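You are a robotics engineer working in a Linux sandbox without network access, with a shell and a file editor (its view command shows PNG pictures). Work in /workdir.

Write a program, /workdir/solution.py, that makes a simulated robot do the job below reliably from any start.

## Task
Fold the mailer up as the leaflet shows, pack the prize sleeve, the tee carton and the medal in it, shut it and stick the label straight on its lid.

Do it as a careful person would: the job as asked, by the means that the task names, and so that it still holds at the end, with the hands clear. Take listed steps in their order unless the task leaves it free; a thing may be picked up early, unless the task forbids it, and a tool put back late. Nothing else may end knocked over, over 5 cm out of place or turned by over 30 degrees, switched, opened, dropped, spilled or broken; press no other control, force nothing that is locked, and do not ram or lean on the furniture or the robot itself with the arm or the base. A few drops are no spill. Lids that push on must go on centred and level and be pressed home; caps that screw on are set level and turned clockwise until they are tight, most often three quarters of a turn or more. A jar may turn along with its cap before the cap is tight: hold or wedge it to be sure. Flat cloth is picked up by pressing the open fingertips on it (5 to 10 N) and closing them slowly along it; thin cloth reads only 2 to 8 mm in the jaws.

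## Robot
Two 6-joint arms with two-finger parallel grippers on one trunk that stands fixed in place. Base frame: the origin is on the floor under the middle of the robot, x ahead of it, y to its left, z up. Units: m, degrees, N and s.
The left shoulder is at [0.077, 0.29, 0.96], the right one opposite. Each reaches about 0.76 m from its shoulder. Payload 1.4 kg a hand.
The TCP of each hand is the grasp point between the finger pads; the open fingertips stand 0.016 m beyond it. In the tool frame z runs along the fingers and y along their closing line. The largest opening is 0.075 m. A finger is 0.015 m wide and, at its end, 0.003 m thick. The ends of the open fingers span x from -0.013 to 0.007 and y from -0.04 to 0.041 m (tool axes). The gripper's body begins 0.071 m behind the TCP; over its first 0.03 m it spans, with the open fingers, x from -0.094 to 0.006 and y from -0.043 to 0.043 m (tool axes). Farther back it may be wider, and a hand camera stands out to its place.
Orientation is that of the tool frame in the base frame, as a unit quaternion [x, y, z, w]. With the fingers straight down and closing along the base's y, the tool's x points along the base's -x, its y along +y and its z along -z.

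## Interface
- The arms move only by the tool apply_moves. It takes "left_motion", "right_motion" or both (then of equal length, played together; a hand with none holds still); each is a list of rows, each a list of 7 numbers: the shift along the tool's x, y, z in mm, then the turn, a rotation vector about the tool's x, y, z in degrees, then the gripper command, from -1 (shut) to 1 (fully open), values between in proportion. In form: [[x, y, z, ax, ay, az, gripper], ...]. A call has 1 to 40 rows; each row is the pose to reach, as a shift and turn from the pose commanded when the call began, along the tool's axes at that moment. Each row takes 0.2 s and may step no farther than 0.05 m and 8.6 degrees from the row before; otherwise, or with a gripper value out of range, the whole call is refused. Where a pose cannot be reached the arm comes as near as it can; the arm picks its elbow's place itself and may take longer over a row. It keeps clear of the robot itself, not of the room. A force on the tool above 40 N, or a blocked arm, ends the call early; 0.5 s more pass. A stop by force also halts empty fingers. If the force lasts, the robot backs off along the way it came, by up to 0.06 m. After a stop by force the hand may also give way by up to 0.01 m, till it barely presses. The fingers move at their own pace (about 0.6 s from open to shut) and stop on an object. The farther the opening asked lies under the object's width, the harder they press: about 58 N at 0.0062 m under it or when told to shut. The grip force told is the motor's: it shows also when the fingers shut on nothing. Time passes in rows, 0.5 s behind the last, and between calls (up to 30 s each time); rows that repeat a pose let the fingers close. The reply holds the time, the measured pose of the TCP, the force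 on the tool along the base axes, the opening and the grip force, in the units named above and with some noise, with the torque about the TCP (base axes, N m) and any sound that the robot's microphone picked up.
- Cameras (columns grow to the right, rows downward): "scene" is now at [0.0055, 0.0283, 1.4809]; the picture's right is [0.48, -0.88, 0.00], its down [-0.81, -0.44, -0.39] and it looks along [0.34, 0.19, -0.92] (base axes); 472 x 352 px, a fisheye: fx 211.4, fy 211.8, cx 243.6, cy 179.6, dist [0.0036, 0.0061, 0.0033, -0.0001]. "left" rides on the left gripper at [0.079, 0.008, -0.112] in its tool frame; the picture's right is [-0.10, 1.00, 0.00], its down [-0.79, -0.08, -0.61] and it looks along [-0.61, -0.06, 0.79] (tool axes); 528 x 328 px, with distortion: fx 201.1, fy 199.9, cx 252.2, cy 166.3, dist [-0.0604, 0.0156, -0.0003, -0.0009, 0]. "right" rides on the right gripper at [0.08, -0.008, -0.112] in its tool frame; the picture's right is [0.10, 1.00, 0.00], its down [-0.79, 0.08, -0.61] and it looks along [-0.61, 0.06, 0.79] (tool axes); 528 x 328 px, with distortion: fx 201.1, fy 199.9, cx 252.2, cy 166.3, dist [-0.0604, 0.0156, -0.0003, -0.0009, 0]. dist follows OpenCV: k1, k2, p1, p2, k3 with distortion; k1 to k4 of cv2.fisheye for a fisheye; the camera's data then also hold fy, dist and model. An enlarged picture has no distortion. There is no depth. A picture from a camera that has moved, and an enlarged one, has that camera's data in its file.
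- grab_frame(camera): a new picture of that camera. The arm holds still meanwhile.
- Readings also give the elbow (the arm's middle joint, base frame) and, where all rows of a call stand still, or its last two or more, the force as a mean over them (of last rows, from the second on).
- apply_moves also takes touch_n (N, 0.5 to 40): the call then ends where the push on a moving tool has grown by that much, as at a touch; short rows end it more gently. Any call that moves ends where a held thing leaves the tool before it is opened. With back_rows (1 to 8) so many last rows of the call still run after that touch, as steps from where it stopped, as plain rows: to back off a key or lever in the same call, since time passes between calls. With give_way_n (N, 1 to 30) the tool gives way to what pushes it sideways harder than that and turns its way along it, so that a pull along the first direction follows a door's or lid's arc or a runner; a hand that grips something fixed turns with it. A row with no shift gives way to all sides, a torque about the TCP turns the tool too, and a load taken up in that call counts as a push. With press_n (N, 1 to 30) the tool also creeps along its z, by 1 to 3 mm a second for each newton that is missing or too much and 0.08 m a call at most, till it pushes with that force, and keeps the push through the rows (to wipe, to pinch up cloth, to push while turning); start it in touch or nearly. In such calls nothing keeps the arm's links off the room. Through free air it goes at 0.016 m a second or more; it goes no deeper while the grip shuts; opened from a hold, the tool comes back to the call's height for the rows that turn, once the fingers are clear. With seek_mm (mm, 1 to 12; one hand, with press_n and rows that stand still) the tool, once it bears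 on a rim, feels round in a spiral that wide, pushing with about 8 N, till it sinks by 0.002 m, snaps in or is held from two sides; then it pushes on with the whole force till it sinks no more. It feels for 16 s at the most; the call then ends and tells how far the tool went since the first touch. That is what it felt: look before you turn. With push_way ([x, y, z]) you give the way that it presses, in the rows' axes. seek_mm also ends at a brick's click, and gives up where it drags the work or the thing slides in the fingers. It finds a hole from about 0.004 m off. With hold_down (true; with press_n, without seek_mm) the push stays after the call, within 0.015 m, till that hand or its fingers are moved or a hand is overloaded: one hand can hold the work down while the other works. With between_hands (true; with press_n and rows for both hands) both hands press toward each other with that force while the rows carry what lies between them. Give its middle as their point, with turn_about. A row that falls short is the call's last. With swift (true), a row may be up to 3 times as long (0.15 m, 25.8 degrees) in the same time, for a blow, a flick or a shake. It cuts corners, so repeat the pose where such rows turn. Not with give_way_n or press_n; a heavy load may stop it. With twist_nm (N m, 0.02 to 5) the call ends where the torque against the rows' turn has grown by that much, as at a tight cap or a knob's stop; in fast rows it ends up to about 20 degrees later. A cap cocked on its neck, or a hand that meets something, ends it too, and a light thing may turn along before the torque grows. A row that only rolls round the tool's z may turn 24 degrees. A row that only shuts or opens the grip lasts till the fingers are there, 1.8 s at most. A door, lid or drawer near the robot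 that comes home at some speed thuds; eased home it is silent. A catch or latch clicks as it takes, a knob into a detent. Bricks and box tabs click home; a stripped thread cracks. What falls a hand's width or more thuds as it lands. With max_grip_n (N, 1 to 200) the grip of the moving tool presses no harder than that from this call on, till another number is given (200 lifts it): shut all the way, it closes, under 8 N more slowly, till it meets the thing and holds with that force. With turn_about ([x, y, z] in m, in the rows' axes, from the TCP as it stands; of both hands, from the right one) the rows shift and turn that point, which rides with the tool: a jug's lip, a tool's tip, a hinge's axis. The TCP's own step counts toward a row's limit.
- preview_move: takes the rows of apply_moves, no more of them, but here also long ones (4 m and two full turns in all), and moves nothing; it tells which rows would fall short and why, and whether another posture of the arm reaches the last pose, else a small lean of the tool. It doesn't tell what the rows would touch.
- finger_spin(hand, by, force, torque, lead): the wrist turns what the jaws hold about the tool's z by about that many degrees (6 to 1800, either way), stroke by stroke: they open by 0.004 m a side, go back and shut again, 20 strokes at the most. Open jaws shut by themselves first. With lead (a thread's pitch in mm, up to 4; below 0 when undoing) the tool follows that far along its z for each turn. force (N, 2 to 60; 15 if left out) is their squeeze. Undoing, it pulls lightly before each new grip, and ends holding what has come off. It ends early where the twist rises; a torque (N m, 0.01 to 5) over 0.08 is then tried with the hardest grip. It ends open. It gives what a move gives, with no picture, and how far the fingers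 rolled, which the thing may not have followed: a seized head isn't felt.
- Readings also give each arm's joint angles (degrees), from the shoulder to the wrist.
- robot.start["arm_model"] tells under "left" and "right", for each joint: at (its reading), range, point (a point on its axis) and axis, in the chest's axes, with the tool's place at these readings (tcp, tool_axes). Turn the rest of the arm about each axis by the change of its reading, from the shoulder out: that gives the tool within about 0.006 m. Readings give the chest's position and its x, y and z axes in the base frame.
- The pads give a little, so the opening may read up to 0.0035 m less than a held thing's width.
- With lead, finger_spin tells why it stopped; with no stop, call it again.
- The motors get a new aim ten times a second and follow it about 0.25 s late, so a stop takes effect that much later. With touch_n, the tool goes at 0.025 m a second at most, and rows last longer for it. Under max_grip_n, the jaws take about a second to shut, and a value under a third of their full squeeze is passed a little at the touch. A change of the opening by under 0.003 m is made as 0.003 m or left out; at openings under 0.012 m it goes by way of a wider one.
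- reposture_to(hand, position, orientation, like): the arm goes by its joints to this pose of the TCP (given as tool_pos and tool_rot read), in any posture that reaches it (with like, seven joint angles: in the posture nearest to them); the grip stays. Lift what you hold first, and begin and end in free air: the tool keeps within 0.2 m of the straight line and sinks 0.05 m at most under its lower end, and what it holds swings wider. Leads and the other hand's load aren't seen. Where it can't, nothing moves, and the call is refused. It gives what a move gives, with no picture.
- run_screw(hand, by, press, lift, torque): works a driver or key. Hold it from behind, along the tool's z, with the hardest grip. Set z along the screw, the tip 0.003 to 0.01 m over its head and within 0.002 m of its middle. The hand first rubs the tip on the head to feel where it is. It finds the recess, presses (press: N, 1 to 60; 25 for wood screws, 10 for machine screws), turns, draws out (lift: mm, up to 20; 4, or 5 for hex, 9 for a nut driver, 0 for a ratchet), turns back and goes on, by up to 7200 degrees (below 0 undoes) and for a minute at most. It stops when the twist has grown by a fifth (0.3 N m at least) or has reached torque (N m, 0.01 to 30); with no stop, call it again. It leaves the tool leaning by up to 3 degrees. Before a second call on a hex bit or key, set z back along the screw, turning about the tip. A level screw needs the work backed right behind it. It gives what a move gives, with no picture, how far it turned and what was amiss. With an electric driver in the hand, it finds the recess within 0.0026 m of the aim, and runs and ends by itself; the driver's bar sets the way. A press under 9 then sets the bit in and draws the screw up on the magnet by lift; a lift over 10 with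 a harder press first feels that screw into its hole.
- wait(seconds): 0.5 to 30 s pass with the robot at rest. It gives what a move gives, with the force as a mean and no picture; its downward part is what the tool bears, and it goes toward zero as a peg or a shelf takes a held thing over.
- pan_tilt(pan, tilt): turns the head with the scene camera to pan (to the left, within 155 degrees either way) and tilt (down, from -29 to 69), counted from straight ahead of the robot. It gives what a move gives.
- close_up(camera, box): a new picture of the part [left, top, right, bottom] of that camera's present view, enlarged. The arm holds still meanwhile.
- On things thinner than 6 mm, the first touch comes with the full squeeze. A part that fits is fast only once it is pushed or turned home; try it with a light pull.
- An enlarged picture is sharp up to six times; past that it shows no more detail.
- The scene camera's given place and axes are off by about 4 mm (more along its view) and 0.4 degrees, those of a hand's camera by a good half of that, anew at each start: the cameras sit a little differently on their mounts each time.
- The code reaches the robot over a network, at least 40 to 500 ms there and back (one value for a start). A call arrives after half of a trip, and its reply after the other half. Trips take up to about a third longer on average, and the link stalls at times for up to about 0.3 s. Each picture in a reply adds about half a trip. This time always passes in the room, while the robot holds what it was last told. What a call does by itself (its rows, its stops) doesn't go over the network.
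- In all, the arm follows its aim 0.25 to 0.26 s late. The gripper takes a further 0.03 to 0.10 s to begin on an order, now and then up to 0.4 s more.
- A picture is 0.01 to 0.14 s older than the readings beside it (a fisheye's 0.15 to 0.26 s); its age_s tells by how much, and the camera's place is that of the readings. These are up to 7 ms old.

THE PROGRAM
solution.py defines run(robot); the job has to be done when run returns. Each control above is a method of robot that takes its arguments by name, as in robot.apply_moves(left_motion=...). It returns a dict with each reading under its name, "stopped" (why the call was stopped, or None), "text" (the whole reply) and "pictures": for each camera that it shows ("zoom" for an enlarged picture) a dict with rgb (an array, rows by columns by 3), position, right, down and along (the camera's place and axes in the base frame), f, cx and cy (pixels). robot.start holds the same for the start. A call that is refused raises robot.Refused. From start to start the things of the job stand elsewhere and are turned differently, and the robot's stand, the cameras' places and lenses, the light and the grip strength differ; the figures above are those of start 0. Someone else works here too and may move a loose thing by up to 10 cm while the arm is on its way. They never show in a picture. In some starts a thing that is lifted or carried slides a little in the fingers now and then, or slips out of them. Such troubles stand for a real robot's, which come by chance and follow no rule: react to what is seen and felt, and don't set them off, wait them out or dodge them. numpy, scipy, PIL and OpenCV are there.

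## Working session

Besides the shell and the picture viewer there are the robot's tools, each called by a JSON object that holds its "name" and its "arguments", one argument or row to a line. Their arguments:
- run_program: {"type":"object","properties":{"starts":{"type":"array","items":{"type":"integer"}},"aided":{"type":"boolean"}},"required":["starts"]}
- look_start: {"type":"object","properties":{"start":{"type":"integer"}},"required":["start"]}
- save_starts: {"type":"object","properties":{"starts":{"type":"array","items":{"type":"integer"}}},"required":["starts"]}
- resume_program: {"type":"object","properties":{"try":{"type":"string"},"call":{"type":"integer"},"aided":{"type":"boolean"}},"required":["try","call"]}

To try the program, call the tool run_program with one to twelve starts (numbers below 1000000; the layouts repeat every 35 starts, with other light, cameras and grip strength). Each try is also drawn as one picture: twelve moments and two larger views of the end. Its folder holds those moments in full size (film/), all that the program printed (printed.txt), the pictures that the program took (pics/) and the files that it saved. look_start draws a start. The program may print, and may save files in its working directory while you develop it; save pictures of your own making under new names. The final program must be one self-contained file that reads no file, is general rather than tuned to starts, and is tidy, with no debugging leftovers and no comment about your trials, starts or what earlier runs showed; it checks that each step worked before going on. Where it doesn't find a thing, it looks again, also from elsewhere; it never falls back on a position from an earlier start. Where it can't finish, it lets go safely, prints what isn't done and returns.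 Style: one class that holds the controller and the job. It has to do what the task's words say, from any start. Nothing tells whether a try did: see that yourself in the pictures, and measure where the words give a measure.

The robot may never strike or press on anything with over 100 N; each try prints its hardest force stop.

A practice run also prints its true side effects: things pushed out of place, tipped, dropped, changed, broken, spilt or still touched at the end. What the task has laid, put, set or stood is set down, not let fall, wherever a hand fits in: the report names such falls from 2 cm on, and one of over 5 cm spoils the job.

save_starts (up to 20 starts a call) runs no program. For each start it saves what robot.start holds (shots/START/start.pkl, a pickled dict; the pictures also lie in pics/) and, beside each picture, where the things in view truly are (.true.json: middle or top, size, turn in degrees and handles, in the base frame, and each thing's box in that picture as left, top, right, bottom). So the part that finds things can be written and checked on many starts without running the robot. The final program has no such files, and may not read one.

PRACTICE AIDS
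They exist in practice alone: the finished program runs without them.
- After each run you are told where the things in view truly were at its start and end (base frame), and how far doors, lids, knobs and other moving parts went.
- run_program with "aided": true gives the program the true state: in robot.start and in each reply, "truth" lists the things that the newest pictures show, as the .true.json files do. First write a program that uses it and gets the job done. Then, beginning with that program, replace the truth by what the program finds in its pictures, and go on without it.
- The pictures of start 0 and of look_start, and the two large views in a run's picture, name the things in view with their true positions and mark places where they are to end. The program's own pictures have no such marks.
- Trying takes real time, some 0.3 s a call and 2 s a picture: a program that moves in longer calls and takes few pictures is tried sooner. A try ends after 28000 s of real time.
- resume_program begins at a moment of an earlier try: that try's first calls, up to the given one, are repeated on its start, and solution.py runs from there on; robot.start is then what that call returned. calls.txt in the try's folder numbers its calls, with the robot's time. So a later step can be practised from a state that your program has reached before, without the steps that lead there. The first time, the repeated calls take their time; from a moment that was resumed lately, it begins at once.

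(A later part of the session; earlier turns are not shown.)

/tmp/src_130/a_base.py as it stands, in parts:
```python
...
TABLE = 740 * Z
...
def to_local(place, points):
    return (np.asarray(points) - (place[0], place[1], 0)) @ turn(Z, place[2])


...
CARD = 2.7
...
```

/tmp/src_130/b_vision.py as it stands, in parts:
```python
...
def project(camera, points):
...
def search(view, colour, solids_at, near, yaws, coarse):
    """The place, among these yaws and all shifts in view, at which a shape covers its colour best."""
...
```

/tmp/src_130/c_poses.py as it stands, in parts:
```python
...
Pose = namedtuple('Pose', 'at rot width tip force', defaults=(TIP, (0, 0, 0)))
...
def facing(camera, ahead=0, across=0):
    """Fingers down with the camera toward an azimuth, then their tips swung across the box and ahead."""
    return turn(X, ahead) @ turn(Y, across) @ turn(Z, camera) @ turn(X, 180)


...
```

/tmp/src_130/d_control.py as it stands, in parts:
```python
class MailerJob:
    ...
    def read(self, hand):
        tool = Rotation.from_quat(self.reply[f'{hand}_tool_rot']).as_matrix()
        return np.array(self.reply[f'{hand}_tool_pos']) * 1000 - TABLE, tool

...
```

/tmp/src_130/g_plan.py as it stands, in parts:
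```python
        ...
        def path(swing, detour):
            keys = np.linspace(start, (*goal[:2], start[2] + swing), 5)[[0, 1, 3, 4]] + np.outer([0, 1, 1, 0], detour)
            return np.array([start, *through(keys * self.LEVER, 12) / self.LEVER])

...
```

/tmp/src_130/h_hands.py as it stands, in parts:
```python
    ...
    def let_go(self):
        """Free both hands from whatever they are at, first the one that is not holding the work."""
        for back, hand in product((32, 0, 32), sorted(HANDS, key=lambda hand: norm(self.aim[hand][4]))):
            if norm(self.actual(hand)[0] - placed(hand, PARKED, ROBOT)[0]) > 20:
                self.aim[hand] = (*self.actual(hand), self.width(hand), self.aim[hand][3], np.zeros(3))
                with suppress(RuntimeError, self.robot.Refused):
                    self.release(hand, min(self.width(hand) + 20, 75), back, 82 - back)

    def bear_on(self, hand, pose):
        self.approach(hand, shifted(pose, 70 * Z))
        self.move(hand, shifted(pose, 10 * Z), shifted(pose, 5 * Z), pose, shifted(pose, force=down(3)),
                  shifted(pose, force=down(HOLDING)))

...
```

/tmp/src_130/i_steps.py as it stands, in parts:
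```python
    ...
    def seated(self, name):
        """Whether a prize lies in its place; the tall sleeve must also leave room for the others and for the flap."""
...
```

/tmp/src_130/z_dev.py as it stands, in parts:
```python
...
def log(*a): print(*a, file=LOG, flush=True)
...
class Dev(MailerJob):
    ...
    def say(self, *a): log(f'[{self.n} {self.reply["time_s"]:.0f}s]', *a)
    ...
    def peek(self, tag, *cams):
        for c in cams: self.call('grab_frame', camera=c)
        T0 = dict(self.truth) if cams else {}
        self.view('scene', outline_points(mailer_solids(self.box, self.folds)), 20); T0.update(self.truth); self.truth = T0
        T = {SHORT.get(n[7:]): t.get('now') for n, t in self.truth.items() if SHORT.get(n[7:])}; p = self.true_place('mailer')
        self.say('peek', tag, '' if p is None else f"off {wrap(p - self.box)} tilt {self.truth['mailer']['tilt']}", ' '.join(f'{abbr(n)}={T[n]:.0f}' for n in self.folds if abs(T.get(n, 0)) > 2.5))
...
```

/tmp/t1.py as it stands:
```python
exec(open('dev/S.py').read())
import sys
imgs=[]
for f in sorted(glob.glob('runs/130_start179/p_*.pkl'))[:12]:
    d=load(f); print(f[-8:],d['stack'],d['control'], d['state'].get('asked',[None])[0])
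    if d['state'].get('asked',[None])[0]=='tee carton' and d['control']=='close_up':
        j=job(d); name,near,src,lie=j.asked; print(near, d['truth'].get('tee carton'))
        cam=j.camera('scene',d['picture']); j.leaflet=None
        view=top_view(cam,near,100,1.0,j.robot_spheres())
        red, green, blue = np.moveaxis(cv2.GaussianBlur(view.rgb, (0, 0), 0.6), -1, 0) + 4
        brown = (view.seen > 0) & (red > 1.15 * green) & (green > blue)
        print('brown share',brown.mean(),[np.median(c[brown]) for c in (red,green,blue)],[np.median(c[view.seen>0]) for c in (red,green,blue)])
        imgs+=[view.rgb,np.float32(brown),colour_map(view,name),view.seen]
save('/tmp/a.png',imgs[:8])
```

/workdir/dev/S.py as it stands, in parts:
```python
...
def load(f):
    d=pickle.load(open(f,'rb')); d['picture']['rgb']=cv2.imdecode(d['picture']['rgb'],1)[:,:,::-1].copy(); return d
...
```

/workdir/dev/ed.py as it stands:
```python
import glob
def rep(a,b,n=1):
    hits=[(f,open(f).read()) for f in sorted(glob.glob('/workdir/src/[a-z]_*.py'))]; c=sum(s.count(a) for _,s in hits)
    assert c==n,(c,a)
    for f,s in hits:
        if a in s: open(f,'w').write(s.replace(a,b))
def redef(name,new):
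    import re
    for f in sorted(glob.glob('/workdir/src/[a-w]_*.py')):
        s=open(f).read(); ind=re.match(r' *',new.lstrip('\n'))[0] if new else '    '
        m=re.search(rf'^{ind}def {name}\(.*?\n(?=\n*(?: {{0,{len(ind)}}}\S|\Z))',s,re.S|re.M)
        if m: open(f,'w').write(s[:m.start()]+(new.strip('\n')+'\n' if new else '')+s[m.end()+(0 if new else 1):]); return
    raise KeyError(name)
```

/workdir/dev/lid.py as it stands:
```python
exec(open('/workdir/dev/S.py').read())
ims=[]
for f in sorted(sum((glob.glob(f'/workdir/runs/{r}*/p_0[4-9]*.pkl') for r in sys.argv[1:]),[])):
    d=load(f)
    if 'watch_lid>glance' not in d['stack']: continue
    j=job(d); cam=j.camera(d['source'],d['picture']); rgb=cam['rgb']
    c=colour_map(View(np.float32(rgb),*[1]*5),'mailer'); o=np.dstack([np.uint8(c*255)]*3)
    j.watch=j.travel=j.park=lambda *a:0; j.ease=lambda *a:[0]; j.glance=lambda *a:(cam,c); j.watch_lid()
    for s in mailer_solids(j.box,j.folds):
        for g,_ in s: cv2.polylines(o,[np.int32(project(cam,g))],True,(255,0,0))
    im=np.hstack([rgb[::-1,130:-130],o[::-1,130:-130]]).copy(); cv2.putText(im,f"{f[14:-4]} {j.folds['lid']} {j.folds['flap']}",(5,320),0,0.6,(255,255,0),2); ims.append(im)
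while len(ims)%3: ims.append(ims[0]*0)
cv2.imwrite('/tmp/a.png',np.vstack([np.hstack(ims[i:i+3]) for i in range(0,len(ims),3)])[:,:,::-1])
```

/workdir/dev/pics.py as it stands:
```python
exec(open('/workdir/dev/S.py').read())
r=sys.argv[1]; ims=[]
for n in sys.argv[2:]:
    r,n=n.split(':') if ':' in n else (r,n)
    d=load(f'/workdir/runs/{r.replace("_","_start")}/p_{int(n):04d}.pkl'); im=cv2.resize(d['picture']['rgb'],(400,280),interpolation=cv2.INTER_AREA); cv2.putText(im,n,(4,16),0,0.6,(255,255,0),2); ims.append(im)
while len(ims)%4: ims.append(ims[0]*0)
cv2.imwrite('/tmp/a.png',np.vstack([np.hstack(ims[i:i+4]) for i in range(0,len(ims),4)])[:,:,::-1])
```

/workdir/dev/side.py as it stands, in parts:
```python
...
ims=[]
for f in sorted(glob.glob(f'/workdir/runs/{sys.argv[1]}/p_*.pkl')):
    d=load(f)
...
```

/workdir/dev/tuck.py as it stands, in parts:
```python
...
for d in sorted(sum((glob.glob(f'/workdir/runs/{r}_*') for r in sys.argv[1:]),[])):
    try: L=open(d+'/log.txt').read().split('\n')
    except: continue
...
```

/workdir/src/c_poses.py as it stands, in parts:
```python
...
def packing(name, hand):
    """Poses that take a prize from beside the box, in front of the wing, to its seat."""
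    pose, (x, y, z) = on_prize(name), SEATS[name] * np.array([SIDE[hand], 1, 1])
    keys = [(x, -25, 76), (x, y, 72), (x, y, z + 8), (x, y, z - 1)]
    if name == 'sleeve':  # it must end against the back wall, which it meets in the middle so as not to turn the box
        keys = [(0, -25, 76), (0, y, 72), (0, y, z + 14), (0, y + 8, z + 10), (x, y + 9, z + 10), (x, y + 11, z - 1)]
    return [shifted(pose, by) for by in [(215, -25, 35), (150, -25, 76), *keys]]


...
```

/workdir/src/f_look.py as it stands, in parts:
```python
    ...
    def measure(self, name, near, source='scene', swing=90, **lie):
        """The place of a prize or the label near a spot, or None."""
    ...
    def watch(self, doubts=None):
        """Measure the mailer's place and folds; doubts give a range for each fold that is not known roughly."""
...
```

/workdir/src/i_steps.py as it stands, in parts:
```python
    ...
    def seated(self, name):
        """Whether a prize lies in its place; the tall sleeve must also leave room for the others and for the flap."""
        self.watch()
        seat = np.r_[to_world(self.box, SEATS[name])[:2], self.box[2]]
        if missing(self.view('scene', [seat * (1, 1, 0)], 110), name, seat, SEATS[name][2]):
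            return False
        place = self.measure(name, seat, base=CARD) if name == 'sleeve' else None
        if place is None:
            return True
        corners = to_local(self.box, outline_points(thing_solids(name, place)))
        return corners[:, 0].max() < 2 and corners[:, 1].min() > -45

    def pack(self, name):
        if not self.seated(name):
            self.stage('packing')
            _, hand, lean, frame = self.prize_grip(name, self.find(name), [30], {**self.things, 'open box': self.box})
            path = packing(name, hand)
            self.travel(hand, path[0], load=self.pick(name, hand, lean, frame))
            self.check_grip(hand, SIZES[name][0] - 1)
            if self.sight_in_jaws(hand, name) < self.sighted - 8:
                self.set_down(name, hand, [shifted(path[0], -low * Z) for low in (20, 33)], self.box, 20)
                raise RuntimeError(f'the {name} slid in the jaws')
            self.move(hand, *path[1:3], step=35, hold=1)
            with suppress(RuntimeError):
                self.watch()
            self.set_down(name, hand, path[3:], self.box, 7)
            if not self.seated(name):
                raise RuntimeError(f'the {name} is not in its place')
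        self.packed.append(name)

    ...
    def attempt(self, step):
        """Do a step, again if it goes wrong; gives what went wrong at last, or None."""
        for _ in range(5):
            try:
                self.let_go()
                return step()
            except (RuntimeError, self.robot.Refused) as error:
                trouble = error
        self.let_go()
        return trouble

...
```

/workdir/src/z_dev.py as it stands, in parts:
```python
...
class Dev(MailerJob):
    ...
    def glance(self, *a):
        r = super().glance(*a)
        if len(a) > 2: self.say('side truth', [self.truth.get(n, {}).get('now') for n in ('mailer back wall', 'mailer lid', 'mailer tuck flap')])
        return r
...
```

{"name": "save_starts", "arguments": {
  "starts": [9001,9002,9003,9004,9005,9006,9007,9008,9009,9010,9011,9012,9013,9014,9015,9016,9017,9018,9019,9020]
}}

```text
shots/9001: start.pkl, pics/000_scene.true.json, pics/000_right.true.json, pics/000_left.true.json
shots/9002: start.pkl, pics/000_scene.true.json, pics/000_right.true.json, pics/000_left.true.json
shots/9003: start.pkl, pics/000_scene.true.json, pics/000_right.true.json, pics/000_left.true.json
shots/9004: start.pkl, pics/000_scene.true.json, pics/000_right.true.json, pics/000_left.true.json
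shots/9005: start.pkl, pics/000_scene.true.json, pics/000_right.true.json, pics/000_left.true.json
shots/9006: start.pkl, pics/000_scene.true.json, pics/000_right.true.json, pics/000_left.true.json
shots/9007: start.pkl, pics/000_scene.true.json, pics/000_right.true.json, pics/000_left.true.json
shots/9008: start.pkl, pics/000_scene.true.json, pics/000_right.true.json, pics/000_left.true.json
shots/9009: start.pkl, pics/000_scene.true.json, pics/000_right.true.json, pics/000_left.true.json
shots/9010: start.pkl, pics/000_scene.true.json, pics/000_right.true.json, pics/000_left.true.json
shots/9011: start.pkl, pics/000_scene.true.json, pics/000_right.true.json, pics/000_left.true.json
shots/9012: start.pkl, pics/000_scene.true.json, pics/000_right.true.json, pics/000_left.true.json
shots/9013: start.pkl, pics/000_scene.true.json, pics/000_right.true.json, pics/000_left.true.json
shots/9014: start.pkl, pics/000_scene.true.json, pics/000_right.true.json, pics/000_left.true.json
shots/9015: start.pkl, pics/000_scene.true.json, pics/000_right.true.json, pics/000_left.true.json
shots/9016: start.pkl, pics/000_scene.true.json, pics/000_right.true.json, pics/000_left.true.json
shots/9017: start.pkl, pics/000_scene.true.json, pics/000_right.true.json, pics/000_left.true.json
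shots/9018: start.pkl, pics/000_scene.true.json, pics/000_right.true.json, pics/000_left.true.json
shots/9019: start.pkl, pics/000_scene.true.json, pics/000_right.true.json, pics/000_left.true.json
shots/9020: start.pkl, pics/000_scene.true.json, pics/000_right.true.json, pics/000_left.true.json
```

{"name": "save_starts", "arguments": {
  "starts": [9021,9022,9023,9024,9025,9026,9027,9028,9029,9030,9031,9032,9033,9034,9035,9036,9037,9038,179,178]
}}

```text
shots/9021: start.pkl, pics/000_scene.true.json, pics/000_right.true.json, pics/000_left.true.json
shots/9022: start.pkl, pics/000_scene.true.json, pics/000_right.true.json, pics/000_left.true.json
shots/9023: start.pkl, pics/000_scene.true.json, pics/000_right.true.json, pics/000_left.true.json
shots/9024: start.pkl, pics/000_scene.true.json, pics/000_right.true.json, pics/000_left.true.json
shots/9025: start.pkl, pics/000_scene.true.json, pics/000_right.true.json, pics/000_left.true.json
shots/9026: start.pkl, pics/000_scene.true.json, pics/000_right.true.json, pics/000_left.true.json
shots/9027: start.pkl, pics/000_scene.true.json, pics/000_right.true.json, pics/000_left.true.json
shots/9028: start.pkl, pics/000_scene.true.json, pics/000_right.true.json, pics/000_left.true.json
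shots/9029: start.pkl, pics/000_scene.true.json, pics/000_right.true.json, pics/000_left.true.json
shots/9030: start.pkl, pics/000_scene.true.json, pics/000_right.true.json, pics/000_left.true.json
shots/9031: start.pkl, pics/000_scene.true.json, pics/000_right.true.json, pics/000_left.true.json
shots/9032: start.pkl, pics/000_scene.true.json, pics/000_right.true.json, pics/000_left.true.json
shots/9033: start.pkl, pics/000_scene.true.json, pics/000_right.true.json, pics/000_left.true.json
shots/9034: start.pkl, pics/000_scene.true.json, pics/000_right.true.json, pics/000_left.true.json
shots/9035: start.pkl, pics/000_scene.true.json, pics/000_right.true.json, pics/000_left.true.json
shots/9036: start.pkl, pics/000_scene.true.json, pics/000_right.true.json, pics/000_left.true.json
shots/9037: start.pkl, pics/000_scene.true.json, pics/000_right.true.json, pics/000_left.true.json
shots/9038: start.pkl, pics/000_scene.true.json, pics/000_right.true.json, pics/000_left.true.json
shots/179: start.pkl, pics/000_scene.true.json, pics/000_right.true.json, pics/000_left.true.json
shots/178: start.pkl, pics/000_scene.true.json, pics/000_right.true.json, pics/000_left.true.json
```

```bash
cd /workdir; cat > dev/cast.py <<'E'
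exec(open('dev/S.py').read())
rows={c:[] for c in ('scene','left','right')}
seen=set()
dirs=sorted(glob.glob('shots/*'))+sorted(glob.glob('runs/*_start*'))
for d in dirs:
    n=int(d.split('/')[-1].split('start')[-1])
    if n in seen or not os.path.exists(d+'/pics/000_scene.png') or not os.path.exists(d+'/pics/000_left.png'): continue
    seen.add(n)
    for c in rows:
        cam=json.load(open(f'{d}/pics/000_{c}.json')); rgb=cv2.imread(f'{d}/pics/000_{c}.png')[:,:,::-1]
        cam={k:(np.array(v) if isinstance(v,list) else v) for k,v in cam.items()}
        pts=np.array(list(product(range(300,700,8),range(-500,500,8),[0])),float)
        ok=((pts+TABLE)/1000-cam['position'])@cam['along']>0.15
        px=project(cam,pts); ok&=((px>2)&(px<np.array(rgb.shape[1::-1])-2)).all(1)
        s=cv2.GaussianBlur(np.float32(rgb),(0,0),1)[px[ok,1].astype(int),px[ok,0].astype(int)]+4
        s=s[(s[:,0]>0.95*s[:,1])&(s[:,0]>1.15*s[:,2])&(s[:,0]>40)]
        if len(s)<150: continue
        m=np.median(s,0); rows[c].append((n,m[1],m[0]/m[1],m[1]/m[2],m[0]/m[2]))
np.set_printoptions(precision=3)
for c,r in rows.items():
    r=np.array(r); print(c,len(r),'mean',r[:,1:].mean(0),'sd',r[:,1:].std(0),'min',r[:,1:].min(0),r[r[:,1:].argmin(0),0],'max',r[:,1:].max(0),r[r[:,1:].argmax(0),0])
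pickle.dump(rows,open('/tmp/cast.pkl','wb'))
E
python3 dev/cast.py
```

```text
scene 142 mean [91.757  1.313  1.337  1.757] sd [15.608  0.053  0.053  0.125] min [60.605  1.114  1.213  1.351] [133. 179. 179. 179.] max [134.895   1.462   1.496   2.065] [9023.   92.  150.   63.]
left 142 mean [110.376   1.308   1.331   1.742] sd [14.057  0.047  0.049  0.115] min [73.003  1.175  1.2    1.435] [ 133. 9010. 9038.   33.] max [149.977   1.43    1.472   2.051] [  91.   10.    5. 9013.]
right 142 mean [111.689   1.317   1.34    1.767] sd [14.375  0.049  0.049  0.118] min [76.151  1.198  1.226  1.518] [ 133.  177. 9038.  177.] max [154.239   1.476   1.463   2.092] [162.  92. 163.  22.]
```

```bash
cd /workdir; python3 - <<'E'
exec(open('dev/ed.py').read())
rep("(red > 1.15 * green) & (green > blue)","(red > 1.03 * green) & (red > 1.25 * blue) & (green > blue)")
E
python3 /tmp/t1.py | grep brown; W=170 dev/lg 130_start180 60 135 | cut -c1-170; grep -E "^(8[5-9]|9[0-9]|10[0-2]) " runs/130_start180/moves.txt | cut -c1-170
```

```text
brown share 0.11389907525510204 [np.float32(172.88885), np.float32(96.70326), np.float32(56.179432)] [np.float32(117.60698), np.float32(104.082794), np.float32(85.53825)]
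brown share 0.1122249681122449 [np.float32(177.54265), np.float32(96.80548), np.float32(55.90308)] [np.float32(117.817825), np.float32(104.162186), np.float32(85.63282)]
brown share 0.05181760204081633 [np.float32(110.159996), np.float32(83.12079), np.float32(55.741875)] [np.float32(112.45117), np.float32(101.392426), np.float32(83.26567)]
60 SHIFT sleeve [ 471.1 272.6 -175. ]
61 measure sleeve scene [ 471.1 272.6 -175. ] err [ 3.1 -7.4 -0. ]
64 measure sleeve left [ 471.6 272.6 -175.3] err [ 3.6 -7.4 -0.3]
66 grip front>hold_down>shift>pick>clamp left 42.6
67 sight sleeve 128.25934856012344 
70 grip front>hold_down>shift>set_down left 42.6
74 watch [ 445.5 -34.1 -118. ] m0.80 err [ 1.5 -5.1 -0. ] 
74 shifted to [ 580. 380. -120.]
74 SHIFT tee carton [ 583.8 196. -128.9]
75 measure tee carton scene [ 583.8 196. -128.9] err [ 2.8 -8. 0.1]
78 measure tee carton left [ 584.3 196. -129.1] err [ 3.3 -8. -0.1]
80 grip front>hold_down>shift>pick>clamp left 39.4
81 sight tee carton 133.21793937668403 
83 ! front>hold_down>shift>travel stopped in row 1 (left hand): the held thing left the tool; the commanded pose is now the measured one
85 grip front>hold_down>shift>set_down left 0.0
89 watch [ 445.5 -34.1 -118. ] m0.80 err [ 1.5 -5.1 -0. ] 
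89 FAILED folding the front wall : the left hand holds 0.0 mm instead of 39 mm
89 == STEP 3 folding the front wall
91 measure tee carton scene None 
93 measure tee carton scene [ 579.1 197.4 -127.8] err [ 2.1 -8.6 0.2]
93 SHIFT tee carton [ 579.1 197.4 -127.8]
94 measure tee carton scene [ 579.1 197.4 -127.8] err [ 2.1 -8.6 0.2]
97 measure tee carton left [ 579.7 197.1 -128. ] err [ 2.7 -8.9 -0. ]
99 grip front>hold_down>shift>pick>clamp left 0.0
102 watch [ 445.5 -34.1 -118. ] m0.80 err [ 1.5 -5.1 -0. ] 
102 FAILED folding the front wall : the left hand holds 0.0 mm instead of 39 mm
102 == STEP 3 folding the front wall
104 measure tee carton scene [ 669.1 240.3 -133.5] err [ 2.1 -9.7 -0.5]
104 SHIFT tee carton [ 669.1 240.3 -133.5]
105 measure tee carton scene [ 668.9 240.5 -133.4] err [ 1.9 -9.5 -0.4]
108 measure tee carton left [ 669.7 240.4 -133.5] err [ 2.7 -9.6 -0.5]
110 grip front>hold_down>shift>pick>clamp left 38.9
111 sight tee carton 123.26839709880963 
113 ! front>hold_down>shift>travel stopped in row 11 (left hand): the held thing left the tool; the commanded pose is now the measured one
115 grip front>hold_down>shift>set_down left 0.0
119 watch [ 445.6 -34.1 -118. ] m0.80 err [ 1.6 -5.1 -0. ] 
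119 FAILED folding the front wall : the left hand holds 0.0 mm instead of 39 mm
119 == STEP 3 folding the front wall
128 watch [436.6 40.7 -80.6] m0.80 err [ 2.6 -6.3 -0.6] 
135 watch [423.2 106.4 -44.6] m0.79 err [ 3.2 -6.6 -0.6] 
85 fold_front>hold_down>stage>clear_way>shift>set_down>move l tip [ 421.2 -216.1   13.5] lag [-1.3 -0.8  0.5] w 0.0 F [ 0.  1. -1.]
86 let_go>release>draw_off l tip [ 413.6 -231.1   91.2] lag [-0.7  0.4 -0.1] w 20.0 F [ 1.  0. -1.]
87 let_go>release>park>travel l tip [ 323.5 -422.5  219.8] lag [-0.4  0.  -0.2] w 74.7 F [ 1.  0. -1.]
96 fold_front>hold_down>stage>clear_way>shift>pick>travel l tip [271.5 -23.2  77.5] lag [-1.2 -0.6  2.4] w 63.7 F [-1.  1.  0.]
98 fold_front>hold_down>stage>clear_way>shift>pick>move l tip [267.5   2.5   5.6] lag [-1.1 -0.1  0.6] w 63.7 F [0. 0. 0.]
99 fold_front>hold_down>stage>clear_way>shift>pick>clamp>move l tip [267.6   2.5   3.7] lag [-1.1  0.  -1.3] w 0.0 F [0. 0. 0.]
100 let_go>release>draw_off l tip [268.5 -12.9  80. ] lag [-0.5 -1.7 -1.4] w 20.0 F [ 0. -0. -1.]
101 let_go>release>park>travel l tip [ 322.3 -421.4  219.1] lag [ 0.1 -1.5 -0.9] w 74.6 F [0. 0. 0.]
```

```bash
cd /workdir; W=200 dev/lg 130_start178 383 408; grep -E "^(38[5-9]|39[0-9]|40[0-4]) " runs/130_start178/moves.txt | cut -c1-170; ls runs/130_start178/p_03[89]* runs/130_start178/p_040* | cut -d/ -f3 | tr '\n' ' '; python3 - <<'E'
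import pickle,glob
for f in sorted(glob.glob('runs/130_start178/p_03[89]*.pkl')+glob.glob('runs/130_start178/p_040*.pkl')):
    d=pickle.load(open(f,'rb')); t=d['truth']; s=t.get('prize sleeve'); m=t.get('mailer')
    print(f[-8:-4],d['stack'][-30:],s and (s['centre'],s['yaw'],s['tilt'],s['foot_top_z']), m and (m['centre'],m['yaw']), t.get('mailer back wall',{}).get('now'))
E
```

```text
386 watch [397.9 98.3 -90.3] m0.92 err [ 2.9 -5.7 -0.3] F=88 B=90 Lo=89 Ro=88 Lt=85 Rt=85 Li=95 Ri=95 Lfe=87 Rfe=85 Lbe=81(89) Rbe=83
386 == STEP 10 packing the sleeve
387 watch [397.5 98.2 -90.3] m0.91 err [ 2.5 -5.8 -0.3] F=88 B=91 Lo=89 Ro=87 Lt=84 Rt=85 Li=95 Ri=95 Lfe=87 Rfe=85 Lbe=81(89) Rbe=82
390 measure sleeve scene [ 573.8 377.2 -119.7] err [ 1.8 -5.8 0.3]
392 measure sleeve left [ 573.9 376.7 -120.5] err [ 1.9 -6.3 -0.5]
394 grip pack>pick>clamp left 42.4
395 sight sleeve 120.12772722019187 
397 grip pack left 42.4
398 sight sleeve 116.80039161287255 -3.327335607319327
400 watch [397.7 98.1 -90.7] m0.84 err [ 2.7 -5.9 -0.7] F=88 B=90 Lo=89 Ro=87 Lt=84 Rt=84 Li=95 Ri=95 Lfe=87 Rfe=85(89) Lbe=81 Rbe=81
401 grip pack>set_down left 42.4
405 watch [407.5 125.8 -95.5] m0.82 err [ 2.5 -5.2 0.5] F=88 B=90 Lo=89 Ro=88 Lt=84 Rt=84 Li=95 Ri=95 Lfe=87 Rfe=84 Lbe=81 Rbe=84
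407 measure sleeve scene None 
407 == STEP 11 packing the tee carton
408 watch [407.9 126.1 -95.5] m0.85 err [ 2.9 -4.9 0.5] F=88 B=90 Lo=89 Ro=87 Lt=84 Rt=84 Li=95 Ri=95 Lfe=88 Rfe=85 Lbe=81 Rbe=84
385 let_go>release>park>travel l tip [ 352.4 -178.4  219.2] lag [ 5.1  2.3 -0.8] w 75.0 F [ 1.  0. -1.]
391 pack>pick>travel l tip [295.6 151.5 101.7] lag [ 5.5 -0.5  4.6] w 67.3 F [ 0. -0. -0.]
393 pack>pick>move l tip [280.5 172.1  27.7] lag [ 3.5 -2.5  0.7] w 67.3 F [0. 0. 1.]
394 pack>pick>clamp>move l tip [280.7 170.1  25. ] lag [ 1.6 -2.4 -2. ] w 42.4 F [ 0. -0.  0.]
396 pack>pick>move l tip [279.3 167.5  43.5] lag [-0.8 -3.7 -8.4] w 42.4 F [-1.  0. -2.]
397 pack>travel l tip [215.8 -35.4  60.6] lag [-3.1  0.9 -1.2] w 42.4 F [ 0. -0. -1.]
399 pack>move l tip [  5.  -34.1 100. ] lag [-1.9  5.1 -2.9] w 42.4 F [-1.  1.  0.]
401 pack>set_down>move l tip [22.6 20.3 53.1] lag [13.4 -8.1 12.9] w 42.4 F [ 0. -0.  3.]
402 pack>set_down>move l tip [21.7 20.  50.3] lag [11.1 -8.8 21.1] w 42.6 F [-5.  0. 14.]
403 pack>set_down>release>draw_off l tip [ 33.    2.8 114.6] lag [-1.1  2.1 -1. ] w 49.7 F [-0. -1. -1.]
404 pack>set_down>release>park>travel l tip [ 354.9 -173.1  217.9] lag [ 4.   5.1 -2.1] w 74.6 F [-1. -2. -1.]
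p_0386.pkl p_0387.pkl p_0388.pkl p_0389.pkl p_0390.pkl p_0392.pkl p_0395.pkl p_0398.pkl p_0400.pkl p_0405.pkl p_0406.pkl p_0407.pkl p_0408.pkl p_0409.pkl 0386 watch>view ([0.572, 0.383, 0.761], -30.0, 0, [0.74, 0.783]) ([0.395, 0.104, 0.741], -90.0) None
0387 pack>seated>watch>view ([0.572, 0.383, 0.761], -30.0, 0, [0.74, 0.783]) ([0.395, 0.104, 0.741], -90.0) None
0388 pack>seated>view ([0.572, 0.383, 0.761], -30.0, 0, [0.74, 0.783]) ([0.395, 0.104, 0.741], -90.0) None
0389 pack>stage>clear_way>overview ([0.572, 0.383, 0.761], -30.0, 0, [0.74, 0.783]) ([0.395, 0.104, 0.741], -90.0) None
0390 pack>find>measure>view ([0.572, 0.383, 0.761], -30.0, 0, [0.74, 0.783]) ([0.395, 0.104, 0.741], -90.0) None
0392 pack>pick>measure>view ([0.572, 0.383, 0.761], -30.0, 0, [0.74, 0.783]) ([0.395, 0.104, 0.741], -90.0) 89.3
0395 pack>pick>sight_in_jaws>glance ([0.571, 0.381, 0.761], -30.0, 0, [0.74, 0.783]) ([0.395, 0.104, 0.741], -90.0) 89.3
0398 pack>sight_in_jaws>glance ([0.366, 0.32, 0.796], -1.0, 1, [0.774, 0.818]) ([0.395, 0.104, 0.741], -90.0) 89.3
0400 pack>watch>view ([0.365, 0.109, 0.833], -1.0, 3, [0.809, 0.856]) ([0.395, 0.104, 0.741], -90.0) None
0405 pack>seated>watch>view ([0.404, 0.132, 0.786], -6.0, 34, [0.743, 0.828]) ([0.405, 0.131, 0.741], -96.0) None
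0406 pack>seated>view ([0.404, 0.132, 0.786], -6.0, 34, [0.743, 0.828]) ([0.405, 0.131, 0.741], -96.0) None
0407 pack>seated>measure>view ([0.404, 0.132, 0.786], -6.0, 34, [0.743, 0.828]) ([0.405, 0.131, 0.741], -96.0) None
0408 pack>seated>watch>view ([0.404, 0.132, 0.786], -6.0, 34, [0.743, 0.828]) ([0.405, 0.131, 0.741], -96.0) None
0409 pack>seated>view ([0.404, 0.132, 0.786], -6.0, 34, [0.743, 0.828]) ([0.405, 0.131, 0.741], -96.0) None
```

```bash
cd /workdir; grep -n "^PANELS" -A18 src/a_base.py | cut -c1-200; python3 dev/pics.py 130_178 398 400 405 407
```

```text
202:PANELS = {
203-    'floor': (None, None, both_halves([(83.3, -49), (83.3, 49)])),
204-    'front': ('floor', -49 * Y, both_halves(FRONT)),
205-    'back': ('floor', 49 * Y, both_halves(BACK)),
206-    'lid': ('back', 106.3 * Y, both_halves(LID)),
207-    'flap': ('lid', 200.6 * Y, both_halves(FLAP)),
208-    'outer': ('floor', 83.3 * X, [(83.3, -50.3), (140.3, -50.3), (140.3, 50.3), (83.3, 50.3)]),
209-    'top': ('outer', 140.3 * X, [(140.3, -46.3), (147.2, -46.3), (147.2, 46.3), (140.3, 46.3)]),
210-    'inner': ('top', 147.2 * X, [(147.2, -46.3), (201, -43.3), (201, 43.3), (147.2, 46.3)]),
211-    'front ear': ('front', 80 * X, [(x, -y) for x, y in EAR[::-1]]),
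212-    'back ear': ('back', 80 * X, EAR),
213-    'wing': ('lid', 72 * X, [(72, 108), (90, 115), (103, 126), (119, 148), (119, 177), (72, 194)]),
214-}
215-MIDDLE_PANELS = list(PANELS)[:5]
216-SIZES = {'sleeve': (43, 88, 43), 'tee carton': (40, 76, 18), 'medal': (50, 50, 18), 'block': (84, 104, 64),
217-         'open box': (245, 125, 205), 'shut box': (170, 102, 60)}
218-PRIZES = ('sleeve', 'tee carton', 'medal')
219-LABEL = np.array([(28, -36, 0), (28, 36, 0), (-28, 36, 0), (-28, -36, 0)])
220-LABEL_GRIP = -23 * Y
```

View /tmp/a.png

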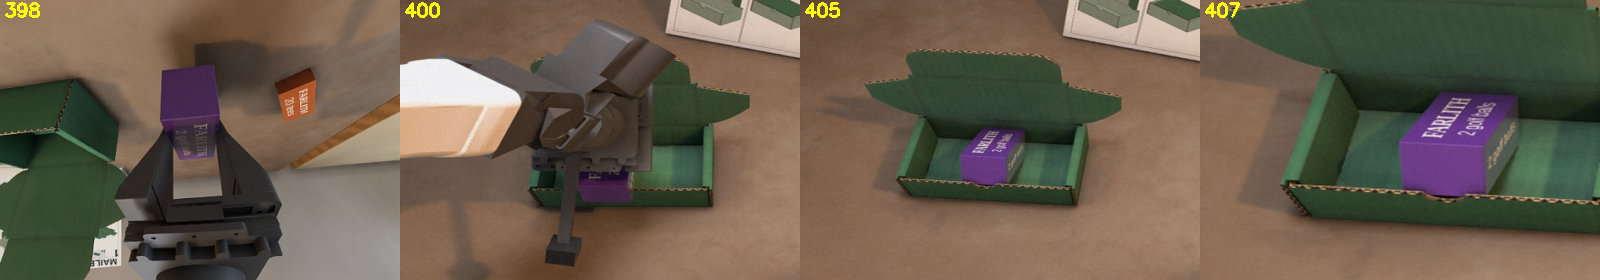

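```bash
cd /workdir; cat > /tmp/t2.py <<'E'
exec(open('dev/S.py').read())
R=[]
for d in sorted(glob.glob('runs/*_start*')):
    if int(d[5:8])<85 or not os.path.exists(d+'/log.txt'): continue
    L=open(d+'/log.txt').read()
    m=re.search(r'\[(\d+) \d+s\] == STEP 10',L); m2=re.search(r'\[(\d+) \d+s\] == STEP 11',L)
    if not (m and m2): continue
    last=re.findall(r'measure sleeve scene (None|\[)',L[:m2.start()])[-1]
    for f in sorted(glob.glob(d+'/p_*.pkl')):
        if int(m[1])<int(f[-8:-4])<=int(m2[1]):
            p=pickle.load(open(f,'rb')); t=p['truth']
            if p['stack']=='pack>watch>view' and 'prize sleeve' in t and 'mailer' in t:
                s,b=t['prize sleeve'],t['mailer']; loc=to_local(np.r_[np.array(b['centre'][:2])*1000,b['yaw']],np.array(s['centre'])*1000-TABLE)
                R.append((d[5:].replace('start',''),round(loc[1]+25),s['tilt'],t.get('mailer lid',{}).get('now'),last))
print(len(R),' '.join(f"{a}:{b}/{c}/{d}{'N' if e=='None' else ''}" for a,b,c,d,e in R)); y=np.array([r[1] for r in R]); print(y.mean(),y.std())
E
python3 /tmp/t2.py; grep -n "^HOLD_\|^HOLDING\|GENTLE" src/a_base.py src/c_poses.py
```

```text
90 097_73:222/0/-0.5 097_73:3/1/-0.5 097_80:240/0/None 097_80:5/2/-0.8 097_89:229/0/None 097_89:5/0/-0.9 097_95:222/0/-0.7 097_95:2/0/-0.6 098_70:266/0/None 098_70:6/1/-0.5 098_71:245/0/None 098_71:2/1/-0.5 098_90:156/0/-0.8 098_90:5/1/-0.8 098_91:251/0/None 098_91:3/2/-0.7 098_92:100/0/None 098_92:7/2/-0.8 098_98:271/0/None 098_98:3/2/-1.0 105_103:188/0/-0.8 105_103:5/1/-0.8 105_105:258/0/None 105_105:7/1/-0.7 105_108:204/0/-1.0 105_108:5/1/-1.0 105_115:145/0/None 105_115:3/1/-0.9 105_116:230/0/None 105_116:-3/0/-0.9 105_131:144/0/None 105_131:3/1/-0.3 105_133:265/0/None 105_133:4/2/-0.9 106_108:218/0/-0.6 106_108:8/2/-0.6 106_140:260/0/None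 106_140:7/2/-1.2 106_141:135/0/None 106_141:1/1/-0.2 106_142:237/0/None 106_142:9/1/-0.4 106_144:69/0/None 106_144:-1/0/-0.7 106_145:216/0/None 106_145:-1/1/-0.8 106_146:247/0/None 106_146:3/1/-0.7 106_87:242/0/-1.0 106_87:0/1/-0.9 107_147:-1/0/-0.7 107_148:3/1/-0.8 107_149:3/1/-0.7 107_150:6/1/-0.8 107_152:3/1/-1.0 107_153:9/1/-0.6 107_154:4/1/-0.7 108_155:5/1/-0.6 108_156:3/1/-0.5 108_158:1/1/-0.7 108_159:0/1/-0.5 108_160:5/1/-1.0 108_161:1/0/-0.8 108_162:1/1/-0.8 108_162:-2/1/-0.7 108_162:7/1/-1.5 108_163:9/2/-0.8 109_164:3/0/-0.7 109_165:1/1/-0.2 109_166:8/1/-0.8 109_167:3/2/-0.8 109_168:3/1/-1.1 109_169:6/1/-0.9 109_171:0/0/-0.8 110_143:3/1/-0.4 110_157:-7/3/-0.5 110_166:4/2/-0.4 110_170:0/1/-0.7 110_171:2/0/-0.8 110_172:0/1/-0.9 110_173:3/1/-0.6 110_174:-2/1/-0.9 130_175:0/1/-0.9 130_176:0/0/-0.8 130_176:2/1/-0.8 130_177:3/1/-1.1 130_178:-5/3/-0.9N 130_180:-3/1/-0.6 130_181:-1/1/-0.5 130_182:-1/0/-0.8
60.333333333333336 97.33356164356785
src/c_poses.py:4:GENTLE, FIRM = 10, 200  # N that the jaws may press with
src/c_poses.py:5:HOLDING = 12  # N with which a hand holds the mailer down
src/c_poses.py:185:HOLD_FRONT = astride(Grip('front', (41, -85), 126, -1), 88)
src/c_poses.py:186:HOLD_BACK = Grip('back ear', (108, 81), 226, 1)
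src/c_poses.py:187:HOLD_SIDE = Pose((80, -27, 42), facing(-90, 30), 0)
src/c_poses.py:188:HOLD_FLAT = [[Pose((x, 0, 0), facing(*way), 0)] for x in (135, 165, 120)
src/c_poses.py:190:HOLD_TRAY = Pose((64, -25, 63), facing(-90, 0, 68), 0)
src/c_poses.py:191:HOLD_WALL = Pose((79, -15, 60), facing(-90, 0, 50), 0)
src/c_poses.py:193:HOLD_LABEL = Pose((-10, 22, 57), facing(0, 0, 40), 0, (7, 0, 16), down(7))
```

```bash
cd /workdir; python3 - <<'E'
exec(open('dev/ed.py').read())
rep("(0, y, 72), (0, y, z + 14), (0, y + 8, z + 10)","(0, y + 3, 72), (0, y + 4, z + 14), (0, y + 8, z + 10)")
rep("""        place = self.measure(name, seat, base=CARD) if name == 'sleeve' else None
        if place is None:
            return True
""","""        place = self.measure(name, seat, base=CARD) if name == 'sleeve' else None
        if place is None:
            return name != 'sleeve'
""")
rep("""            if not self.seated(name):
                raise RuntimeError(f'the {name} is not in its place')
""","""            if not self.seated(name):
                if name == 'sleeve':  # its front end may be wedged high against the wall
                    self.bear_on(hand, Pose((0, -30, 47), facing(-90, 30), 0))
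                raise RuntimeError(f'the {name} is not in its place')
""")
rep("""        for _ in range(5):
            try:
                self.let_go()""","""        for _ in range(7):
            try:
                self.let_go()""")
E
cat dev/mk; python3 dev/lid.py 130 2>&1 | tail -14
```

```text
#!/usr/bin/env python3
# usage: mk [stop=N] [tries=N] [from=RUN_START:CALL[:STOP[:tag]],...] [x=file]
import sys,glob,os,pickle,zlib,base64
a=dict(x.split('=') for x in sys.argv[1:])
s=''.join(open(f).read() for f in sorted(glob.glob('/workdir/src/[a-w]_*.py')))+open('/workdir/src/z_dev.py').read()
if 'x' in a: s+=open('/workdir/src/'+a['x']).read()
s+=f"def run(robot):\n    j = Dev(robot)\n    j.STOP, j.TRIES = {a.get('stop',99)}, {a.get('tries',99)}\n"
un=lambda f:pickle.loads(zlib.decompress(base64.b64decode(open(f).read())))
for item in a['from'].split(',') if 'from' in a else []:
    r,c,stop,tag=(item.split(':')+['',''])[:4]; c=int(c); d='/workdir/runs/'+(r if os.path.isdir('/workdir/runs/'+r) else r.replace('_','_start'))
    f=[f for f in sorted(glob.glob(d+'/ck_*.b64')) if int(f[-8:-4])<=c][-1]; st=un(f)
    if int(f[-8:-4])!=c: st.update(pickle.load(open(f'{d}/p_{c:04d}.pkl','rb'))['state'])
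    t=[float(l.split()[1]) for l in open(d+'/calls.txt') if l.split()[0]==str(c)][0]
    s+=f"    if abs(robot.start['time_s'] - {t}) < 0.6:\n        j.restore({base64.b64encode(zlib.compress(pickle.dumps(st)))!r}); j.STOP = {stop or 'j.STOP'}; Dev.TAG = {tag!r}\n"
if 'from' in a: s+="    assert j.n or robot.start['time_s'] < 1, robot.start['time_s']\n"
s+="    j.run()\n"
open('/workdir/solution.py','w').write(s); compile(s,'s','exec')
```

```bash
cd /workdir; cat dev/lid.py | head -20; grep -h "side truth" -A1 runs/130_start*/log.txt | cut -c1-100; cat > src/x11.py <<'E'
_pack = Dev.pack
def pack(self, name):
    if name == 'sleeve' and not getattr(Dev, 'did', 0):
        Dev.did = 1; self.watch(); self.bear_on('left', Pose((0, -30, 47), facing(-90, 30), 0)); self.let_go(); self.peek('pressed'); self.say(self.truth.get('prize sleeve'))
    _pack(self, name)
Dev.pack = pack
E
dev/mk x=x11.py from=130_178:405 tries=5
```

```text
exec(open('/workdir/dev/S.py').read())
ims=[]
for f in sorted(sum((glob.glob(f'/workdir/runs/{r}*/p_0[4-9]*.pkl') for r in sys.argv[1:]),[])):
    d=load(f)
    if 'watch_lid>glance' not in d['stack']: continue
    j=job(d); cam=j.camera(d['source'],d['picture']); rgb=cam['rgb']
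    c=colour_map(View(np.float32(rgb),*[1]*5),'mailer'); o=np.dstack([np.uint8(c*255)]*3)
    j.watch=j.travel=j.park=lambda *a:0; j.ease=lambda *a:[0]; j.glance=lambda *a:(cam,c); j.watch_lid()
    for s in mailer_solids(j.box,j.folds):
        for g,_ in s: cv2.polylines(o,[np.int32(project(cam,g))],True,(255,0,0))
    im=np.hstack([rgb[::-1,130:-130],o[::-1,130:-130]]).copy(); cv2.putText(im,f"{f[14:-4]} {j.folds['lid']} {j.folds['flap']}",(5,320),0,0.6,(255,255,0),2); ims.append(im)
while len(ims)%3: ims.append(ims[0]*0)
cv2.imwrite('/tmp/a.png',np.vstack([np.hstack(ims[i:i+3]) for i in range(0,len(ims),3)])[:,:,::-1])
[546 1420s] side truth [91.3, 91.4, 88.2]
[548 1426s] watch [395.8   7.2 -91.2] m0.92 err [ 5.8 -1.8 -0.2] tilt 0 F=89 B=91 L=90 T=90 Lo=89 Ro
--
[523 1231s] side truth [91.3, 91.3, 88.2]
[525 1235s] watch [391.4   3.  -90.4] m0.92 err [-0.6 -3.  -0.4] tilt 0 F=89 B=92 L=93 T=90 Lo=89 Ro
--
[520 1307s] side truth [91.3, 91.4, 88.1]
[522 1312s] watch [411.   25.1 -84.6] m0.92 err [ 2.  -8.9 -0.6] tilt 0 F=89 B=91 L=90 T=90 Lo=88 Ro
--
[521 1433s] side truth [91.3, 91.4, 88.1]
[523 1438s] watch [407.   24.7 -87.4] m0.87 err [ 3.  -5.3 -0.4] tilt 0 F=89 B=92 L=90 T=90 Lo=89 Ro
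--
[506 1292s] side truth [91.3, 91.5, 88.1]
[508 1297s] watch [411.5  43.5 -80.6] m0.84 err [-1.5 -3.5  0.4] tilt 0 F=89 B=91 L=90 T=90 Lo=88 Ro
--
[480 1106s] side truth [91.3, 91.3, 88.2]
[482 1111s] watch [409.   22.6 -91. ] m0.88 err [-3.  -2.4 -0. ] tilt 0 F=89 B=91 L=90 T=90 Lo=89 Ro
```

{"name": "resume_program", "arguments": {
  "try": "130_start178",
  "call": 405,
  "aided": true
}}

```text
start 178: the program ran to its end; ended at 987 s after 47 calls; force stops 0; side effects: none; picture: runs/133_start178/film.png
truly, at the start (base frame, m): mailer middle [0.353, -0.045, 0.741], turned -68.0 degrees; prize sleeve middle [0.523, 0.247, 0.761], turned -86.0 degrees; mailer inside top [0.357, -0.043, 0.743], turned -68.0 degrees; tee carton middle [0.343, 0.263, 0.749], turned 36.0 degrees; medal middle [0.25, -0.315, 0.749], turned -64.0 degrees; label middle [0.401, -0.306, 0.804], turned -83.0 degrees; mailer right front ear middle [0.321, -0.167, 0.741], turned to -0.0 degrees (shut 90.0, open 0.0); mailer right wall top middle [0.407, -0.178, 0.741], turned to -0.0 degrees (shut 90.0, open 0.0); mailer right outer wall middle [0.395, -0.148, 0.741], turned to -0.0 degrees (shut 90.0, open 0.0); mailer right inner wall middle [0.419, -0.207, 0.741], turned to -0.0 degrees (shut 90.0, open 0.0); label block middle [0.429, -0.303, 0.772], turned -83.0 degrees; mailer front wall middle [0.282, -0.074, 0.741], turned to 0.0 degrees (shut 90.0, open 0.0); mailer right back ear middle [0.462, -0.11, 0.741], turned to 0.0 degrees (shut 90.0, open 0.0); mailer left wall top middle [0.299, 0.088, 0.741], turned to -0.0 degrees (shut 90.0, open 0.0); mailer left inner wall middle [0.287, 0.117, 0.741], turned to -0.0 degrees (shut 90.0, open 0.0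); mailer left outer wall middle [0.311, 0.059, 0.741], turned to -0.0 degrees (shut 90.0, open 0.0)
truly, at the end (base frame, m): mailer middle [0.442, 0.128, 0.741], turned -95.0 degrees; prize sleeve middle [0.442, 0.129, 0.781], turned -5.0 degrees; mailer inside top [0.446, 0.127, 0.743], turned -95.0 degrees; tee carton middle [0.415, 0.462, 0.749], turned 30.0 degrees; medal middle [0.338, -0.438, 0.749], turned -30.0 degrees; label middle [0.401, -0.306, 0.804], turned -83.0 degrees; label block middle [0.429, -0.303, 0.772], turned -83.0 degrees; mailer left front ear middle [0.42, 0.21, 0.769], turned to 89.4 degrees (shut 90.0, open 0.0); mailer left wall top middle [0.449, 0.207, 0.799], turned to 82.9 degrees (shut 90.0, open 0.0); mailer left lid wing middle [0.503, 0.215, 0.846], turned to -0.6 degrees (shut 90.0, open 0.0); mailer left outer wall middle [0.449, 0.211, 0.77], turned to 89.5 degrees (shut 90.0, open 0.0); mailer left inner wall middle [0.448, 0.204, 0.772], turned to 96.3 degrees (shut 90.0, open 0.0); mailer left back ear middle [0.477, 0.205, 0.769], turned to 89.4 degrees (shut 90.0, open 0.0); mailer front wall middle [0.392, 0.132, 0.77], turned to 88.3 degrees (shut 90.0, open 0.0); mailer tuck flap middle [0.498, 0.122, 0.918], turned to -0.1 degrees (shut 90.0, open 0.0); mailer lid middle [0.495, 0.123, 0.846], turned to -0.2 degrees (shut 90.0, open 0.0)
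truly, parts that move: mailer right front ear turns from 90 (shut) to 0 (open) degrees: -0 at the start, -23.7 to 144.4 on the way, 89.4 at the end; mailer right wall top turns from 90 (shut) to 0 (open) degrees: -0 at the start, -0.2 to 98.2 on the way, 83.3 at the end; mailer right outer wall turns from 90 (shut) to 0 (open) degrees: -0 at the start, -2.5 to 90.4 on the way, 89.5 at the end; mailer right inner wall turns from 90 (shut) to 0 (open) degrees: -0 at the start, -0 to 110.9 on the way, 95.9 at the end; mailer front wall turns from 90 (shut) to 0 (open) degrees: 0 at the start, 0 to 146.6 on the way, 88.3 at the end; mailer right back ear turns from 90 (shut) to 0 (open) degrees: 0 at the start, -1.3 to 137.4 on the way, 89.4 at the end; mailer left wall top turns from 90 (shut) to 0 (open) degrees: -0 at the start, -0 to 102.3 on the way, 82.9 at the end; mailer left inner wall turns from 90 (shut) to 0 (open) degrees: -0 at the start, -0 to 108.9 on the way, 96.3 at the end
retry 420 packing the sleeve : the sleeve was not found
retry 428 packing the sleeve : the sleeve was not found
retry 436 packing the sleeve : the sleeve was not found
retry 444 packing the sleeve : the sleeve was not found
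retry 452 packing the sleeve : the sleeve was not found
halt at 10
```

```bash
cd /workdir; W=190 dev/lg 133_start178 405 420; head -5 runs/133_start178/moves.txt | cut -c1-150; python3 dev/pics.py 133_178 406 $(ls runs/133_start178/p_* | sed -n 3p | grep -o '[0-9]*.pkl' | tr -d '.pkl' | sed 's/^0//')
```

```text
405 == STEP 10 packing the sleeve
406 watch [407.6 125.6 -95.5] m0.79 err [ 2.6 -5.4 0.5] F=88 B=90 Lo=89 Ro=90 Lt=84 Rt=84 Li=95 Ri=95 Lfe=87 Rfe=85 Lbe=81(89) Rbe=82
412 peek pressed off [34.4 2.4 0.5] F=88 Lo=90 Lt=83 Li=96 Lfe=89 Lbe=89
412 {'name': 'prize sleeve', 'centre': [0.442, 0.129, 0.781], 'size': [0.088, 0.043, 0.043], 'yaw': -5.0, 'tilt': 24, 'foot_top_z': [0.743, 0.818]}
413 watch [444.9 122.8 -95. ] m0.78 err [ 2.9 -5.2 -0. ] F=88 B=89 Lo=89 Ro=87 Lt=84 Rt=84 Li=95 Ri=95 Lfe=88 Rfe=85 Lbe=81(89) Rbe=84
415 measure sleeve scene None 
418 measure sleeve scene None 
420 measure sleeve scene None 
420 FAILED packing the sleeve : the sleeve was not found
420 == STEP 10 packing the sleeve
407 pack>bear_on>approach>travel l tip [ -1.1 -32.3 116.1] lag [-2.4 -0.7 -0.9] w 0.0 F [-0.  1. -0.]
409 pack>bear_on>move l tip [ -2.2 -36.8  46.7] lag [-6.7 -1.3 -0.2] w 0.0 F [-2. -0. 14.]
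410 pack>let_go>release>draw_off l tip [ -0.3 -52.7 123.9] lag [-0.2  1.5 -0.7] w 20.0 F [ 1.  0. -2.]
411 pack>let_go>release>park>travel l tip [ 310.1 -209.2  219.2] lag [ 4.1  4.4 -0.8] w 75.0 F [ 0.  0. -0.]
```

View /tmp/a.png

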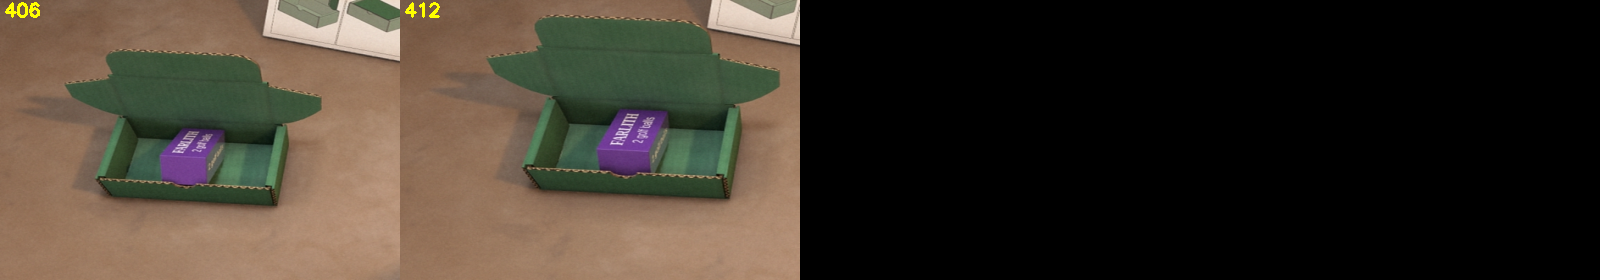

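```bash
cd /workdir; sed -i 's/(0, -30, 47)/(0, -12, 46)/' src/x11.py src/i_steps.py; dev/mk x=x11.py from=130_178:405 tries=3 stop=13
```

```text
(no output)
```

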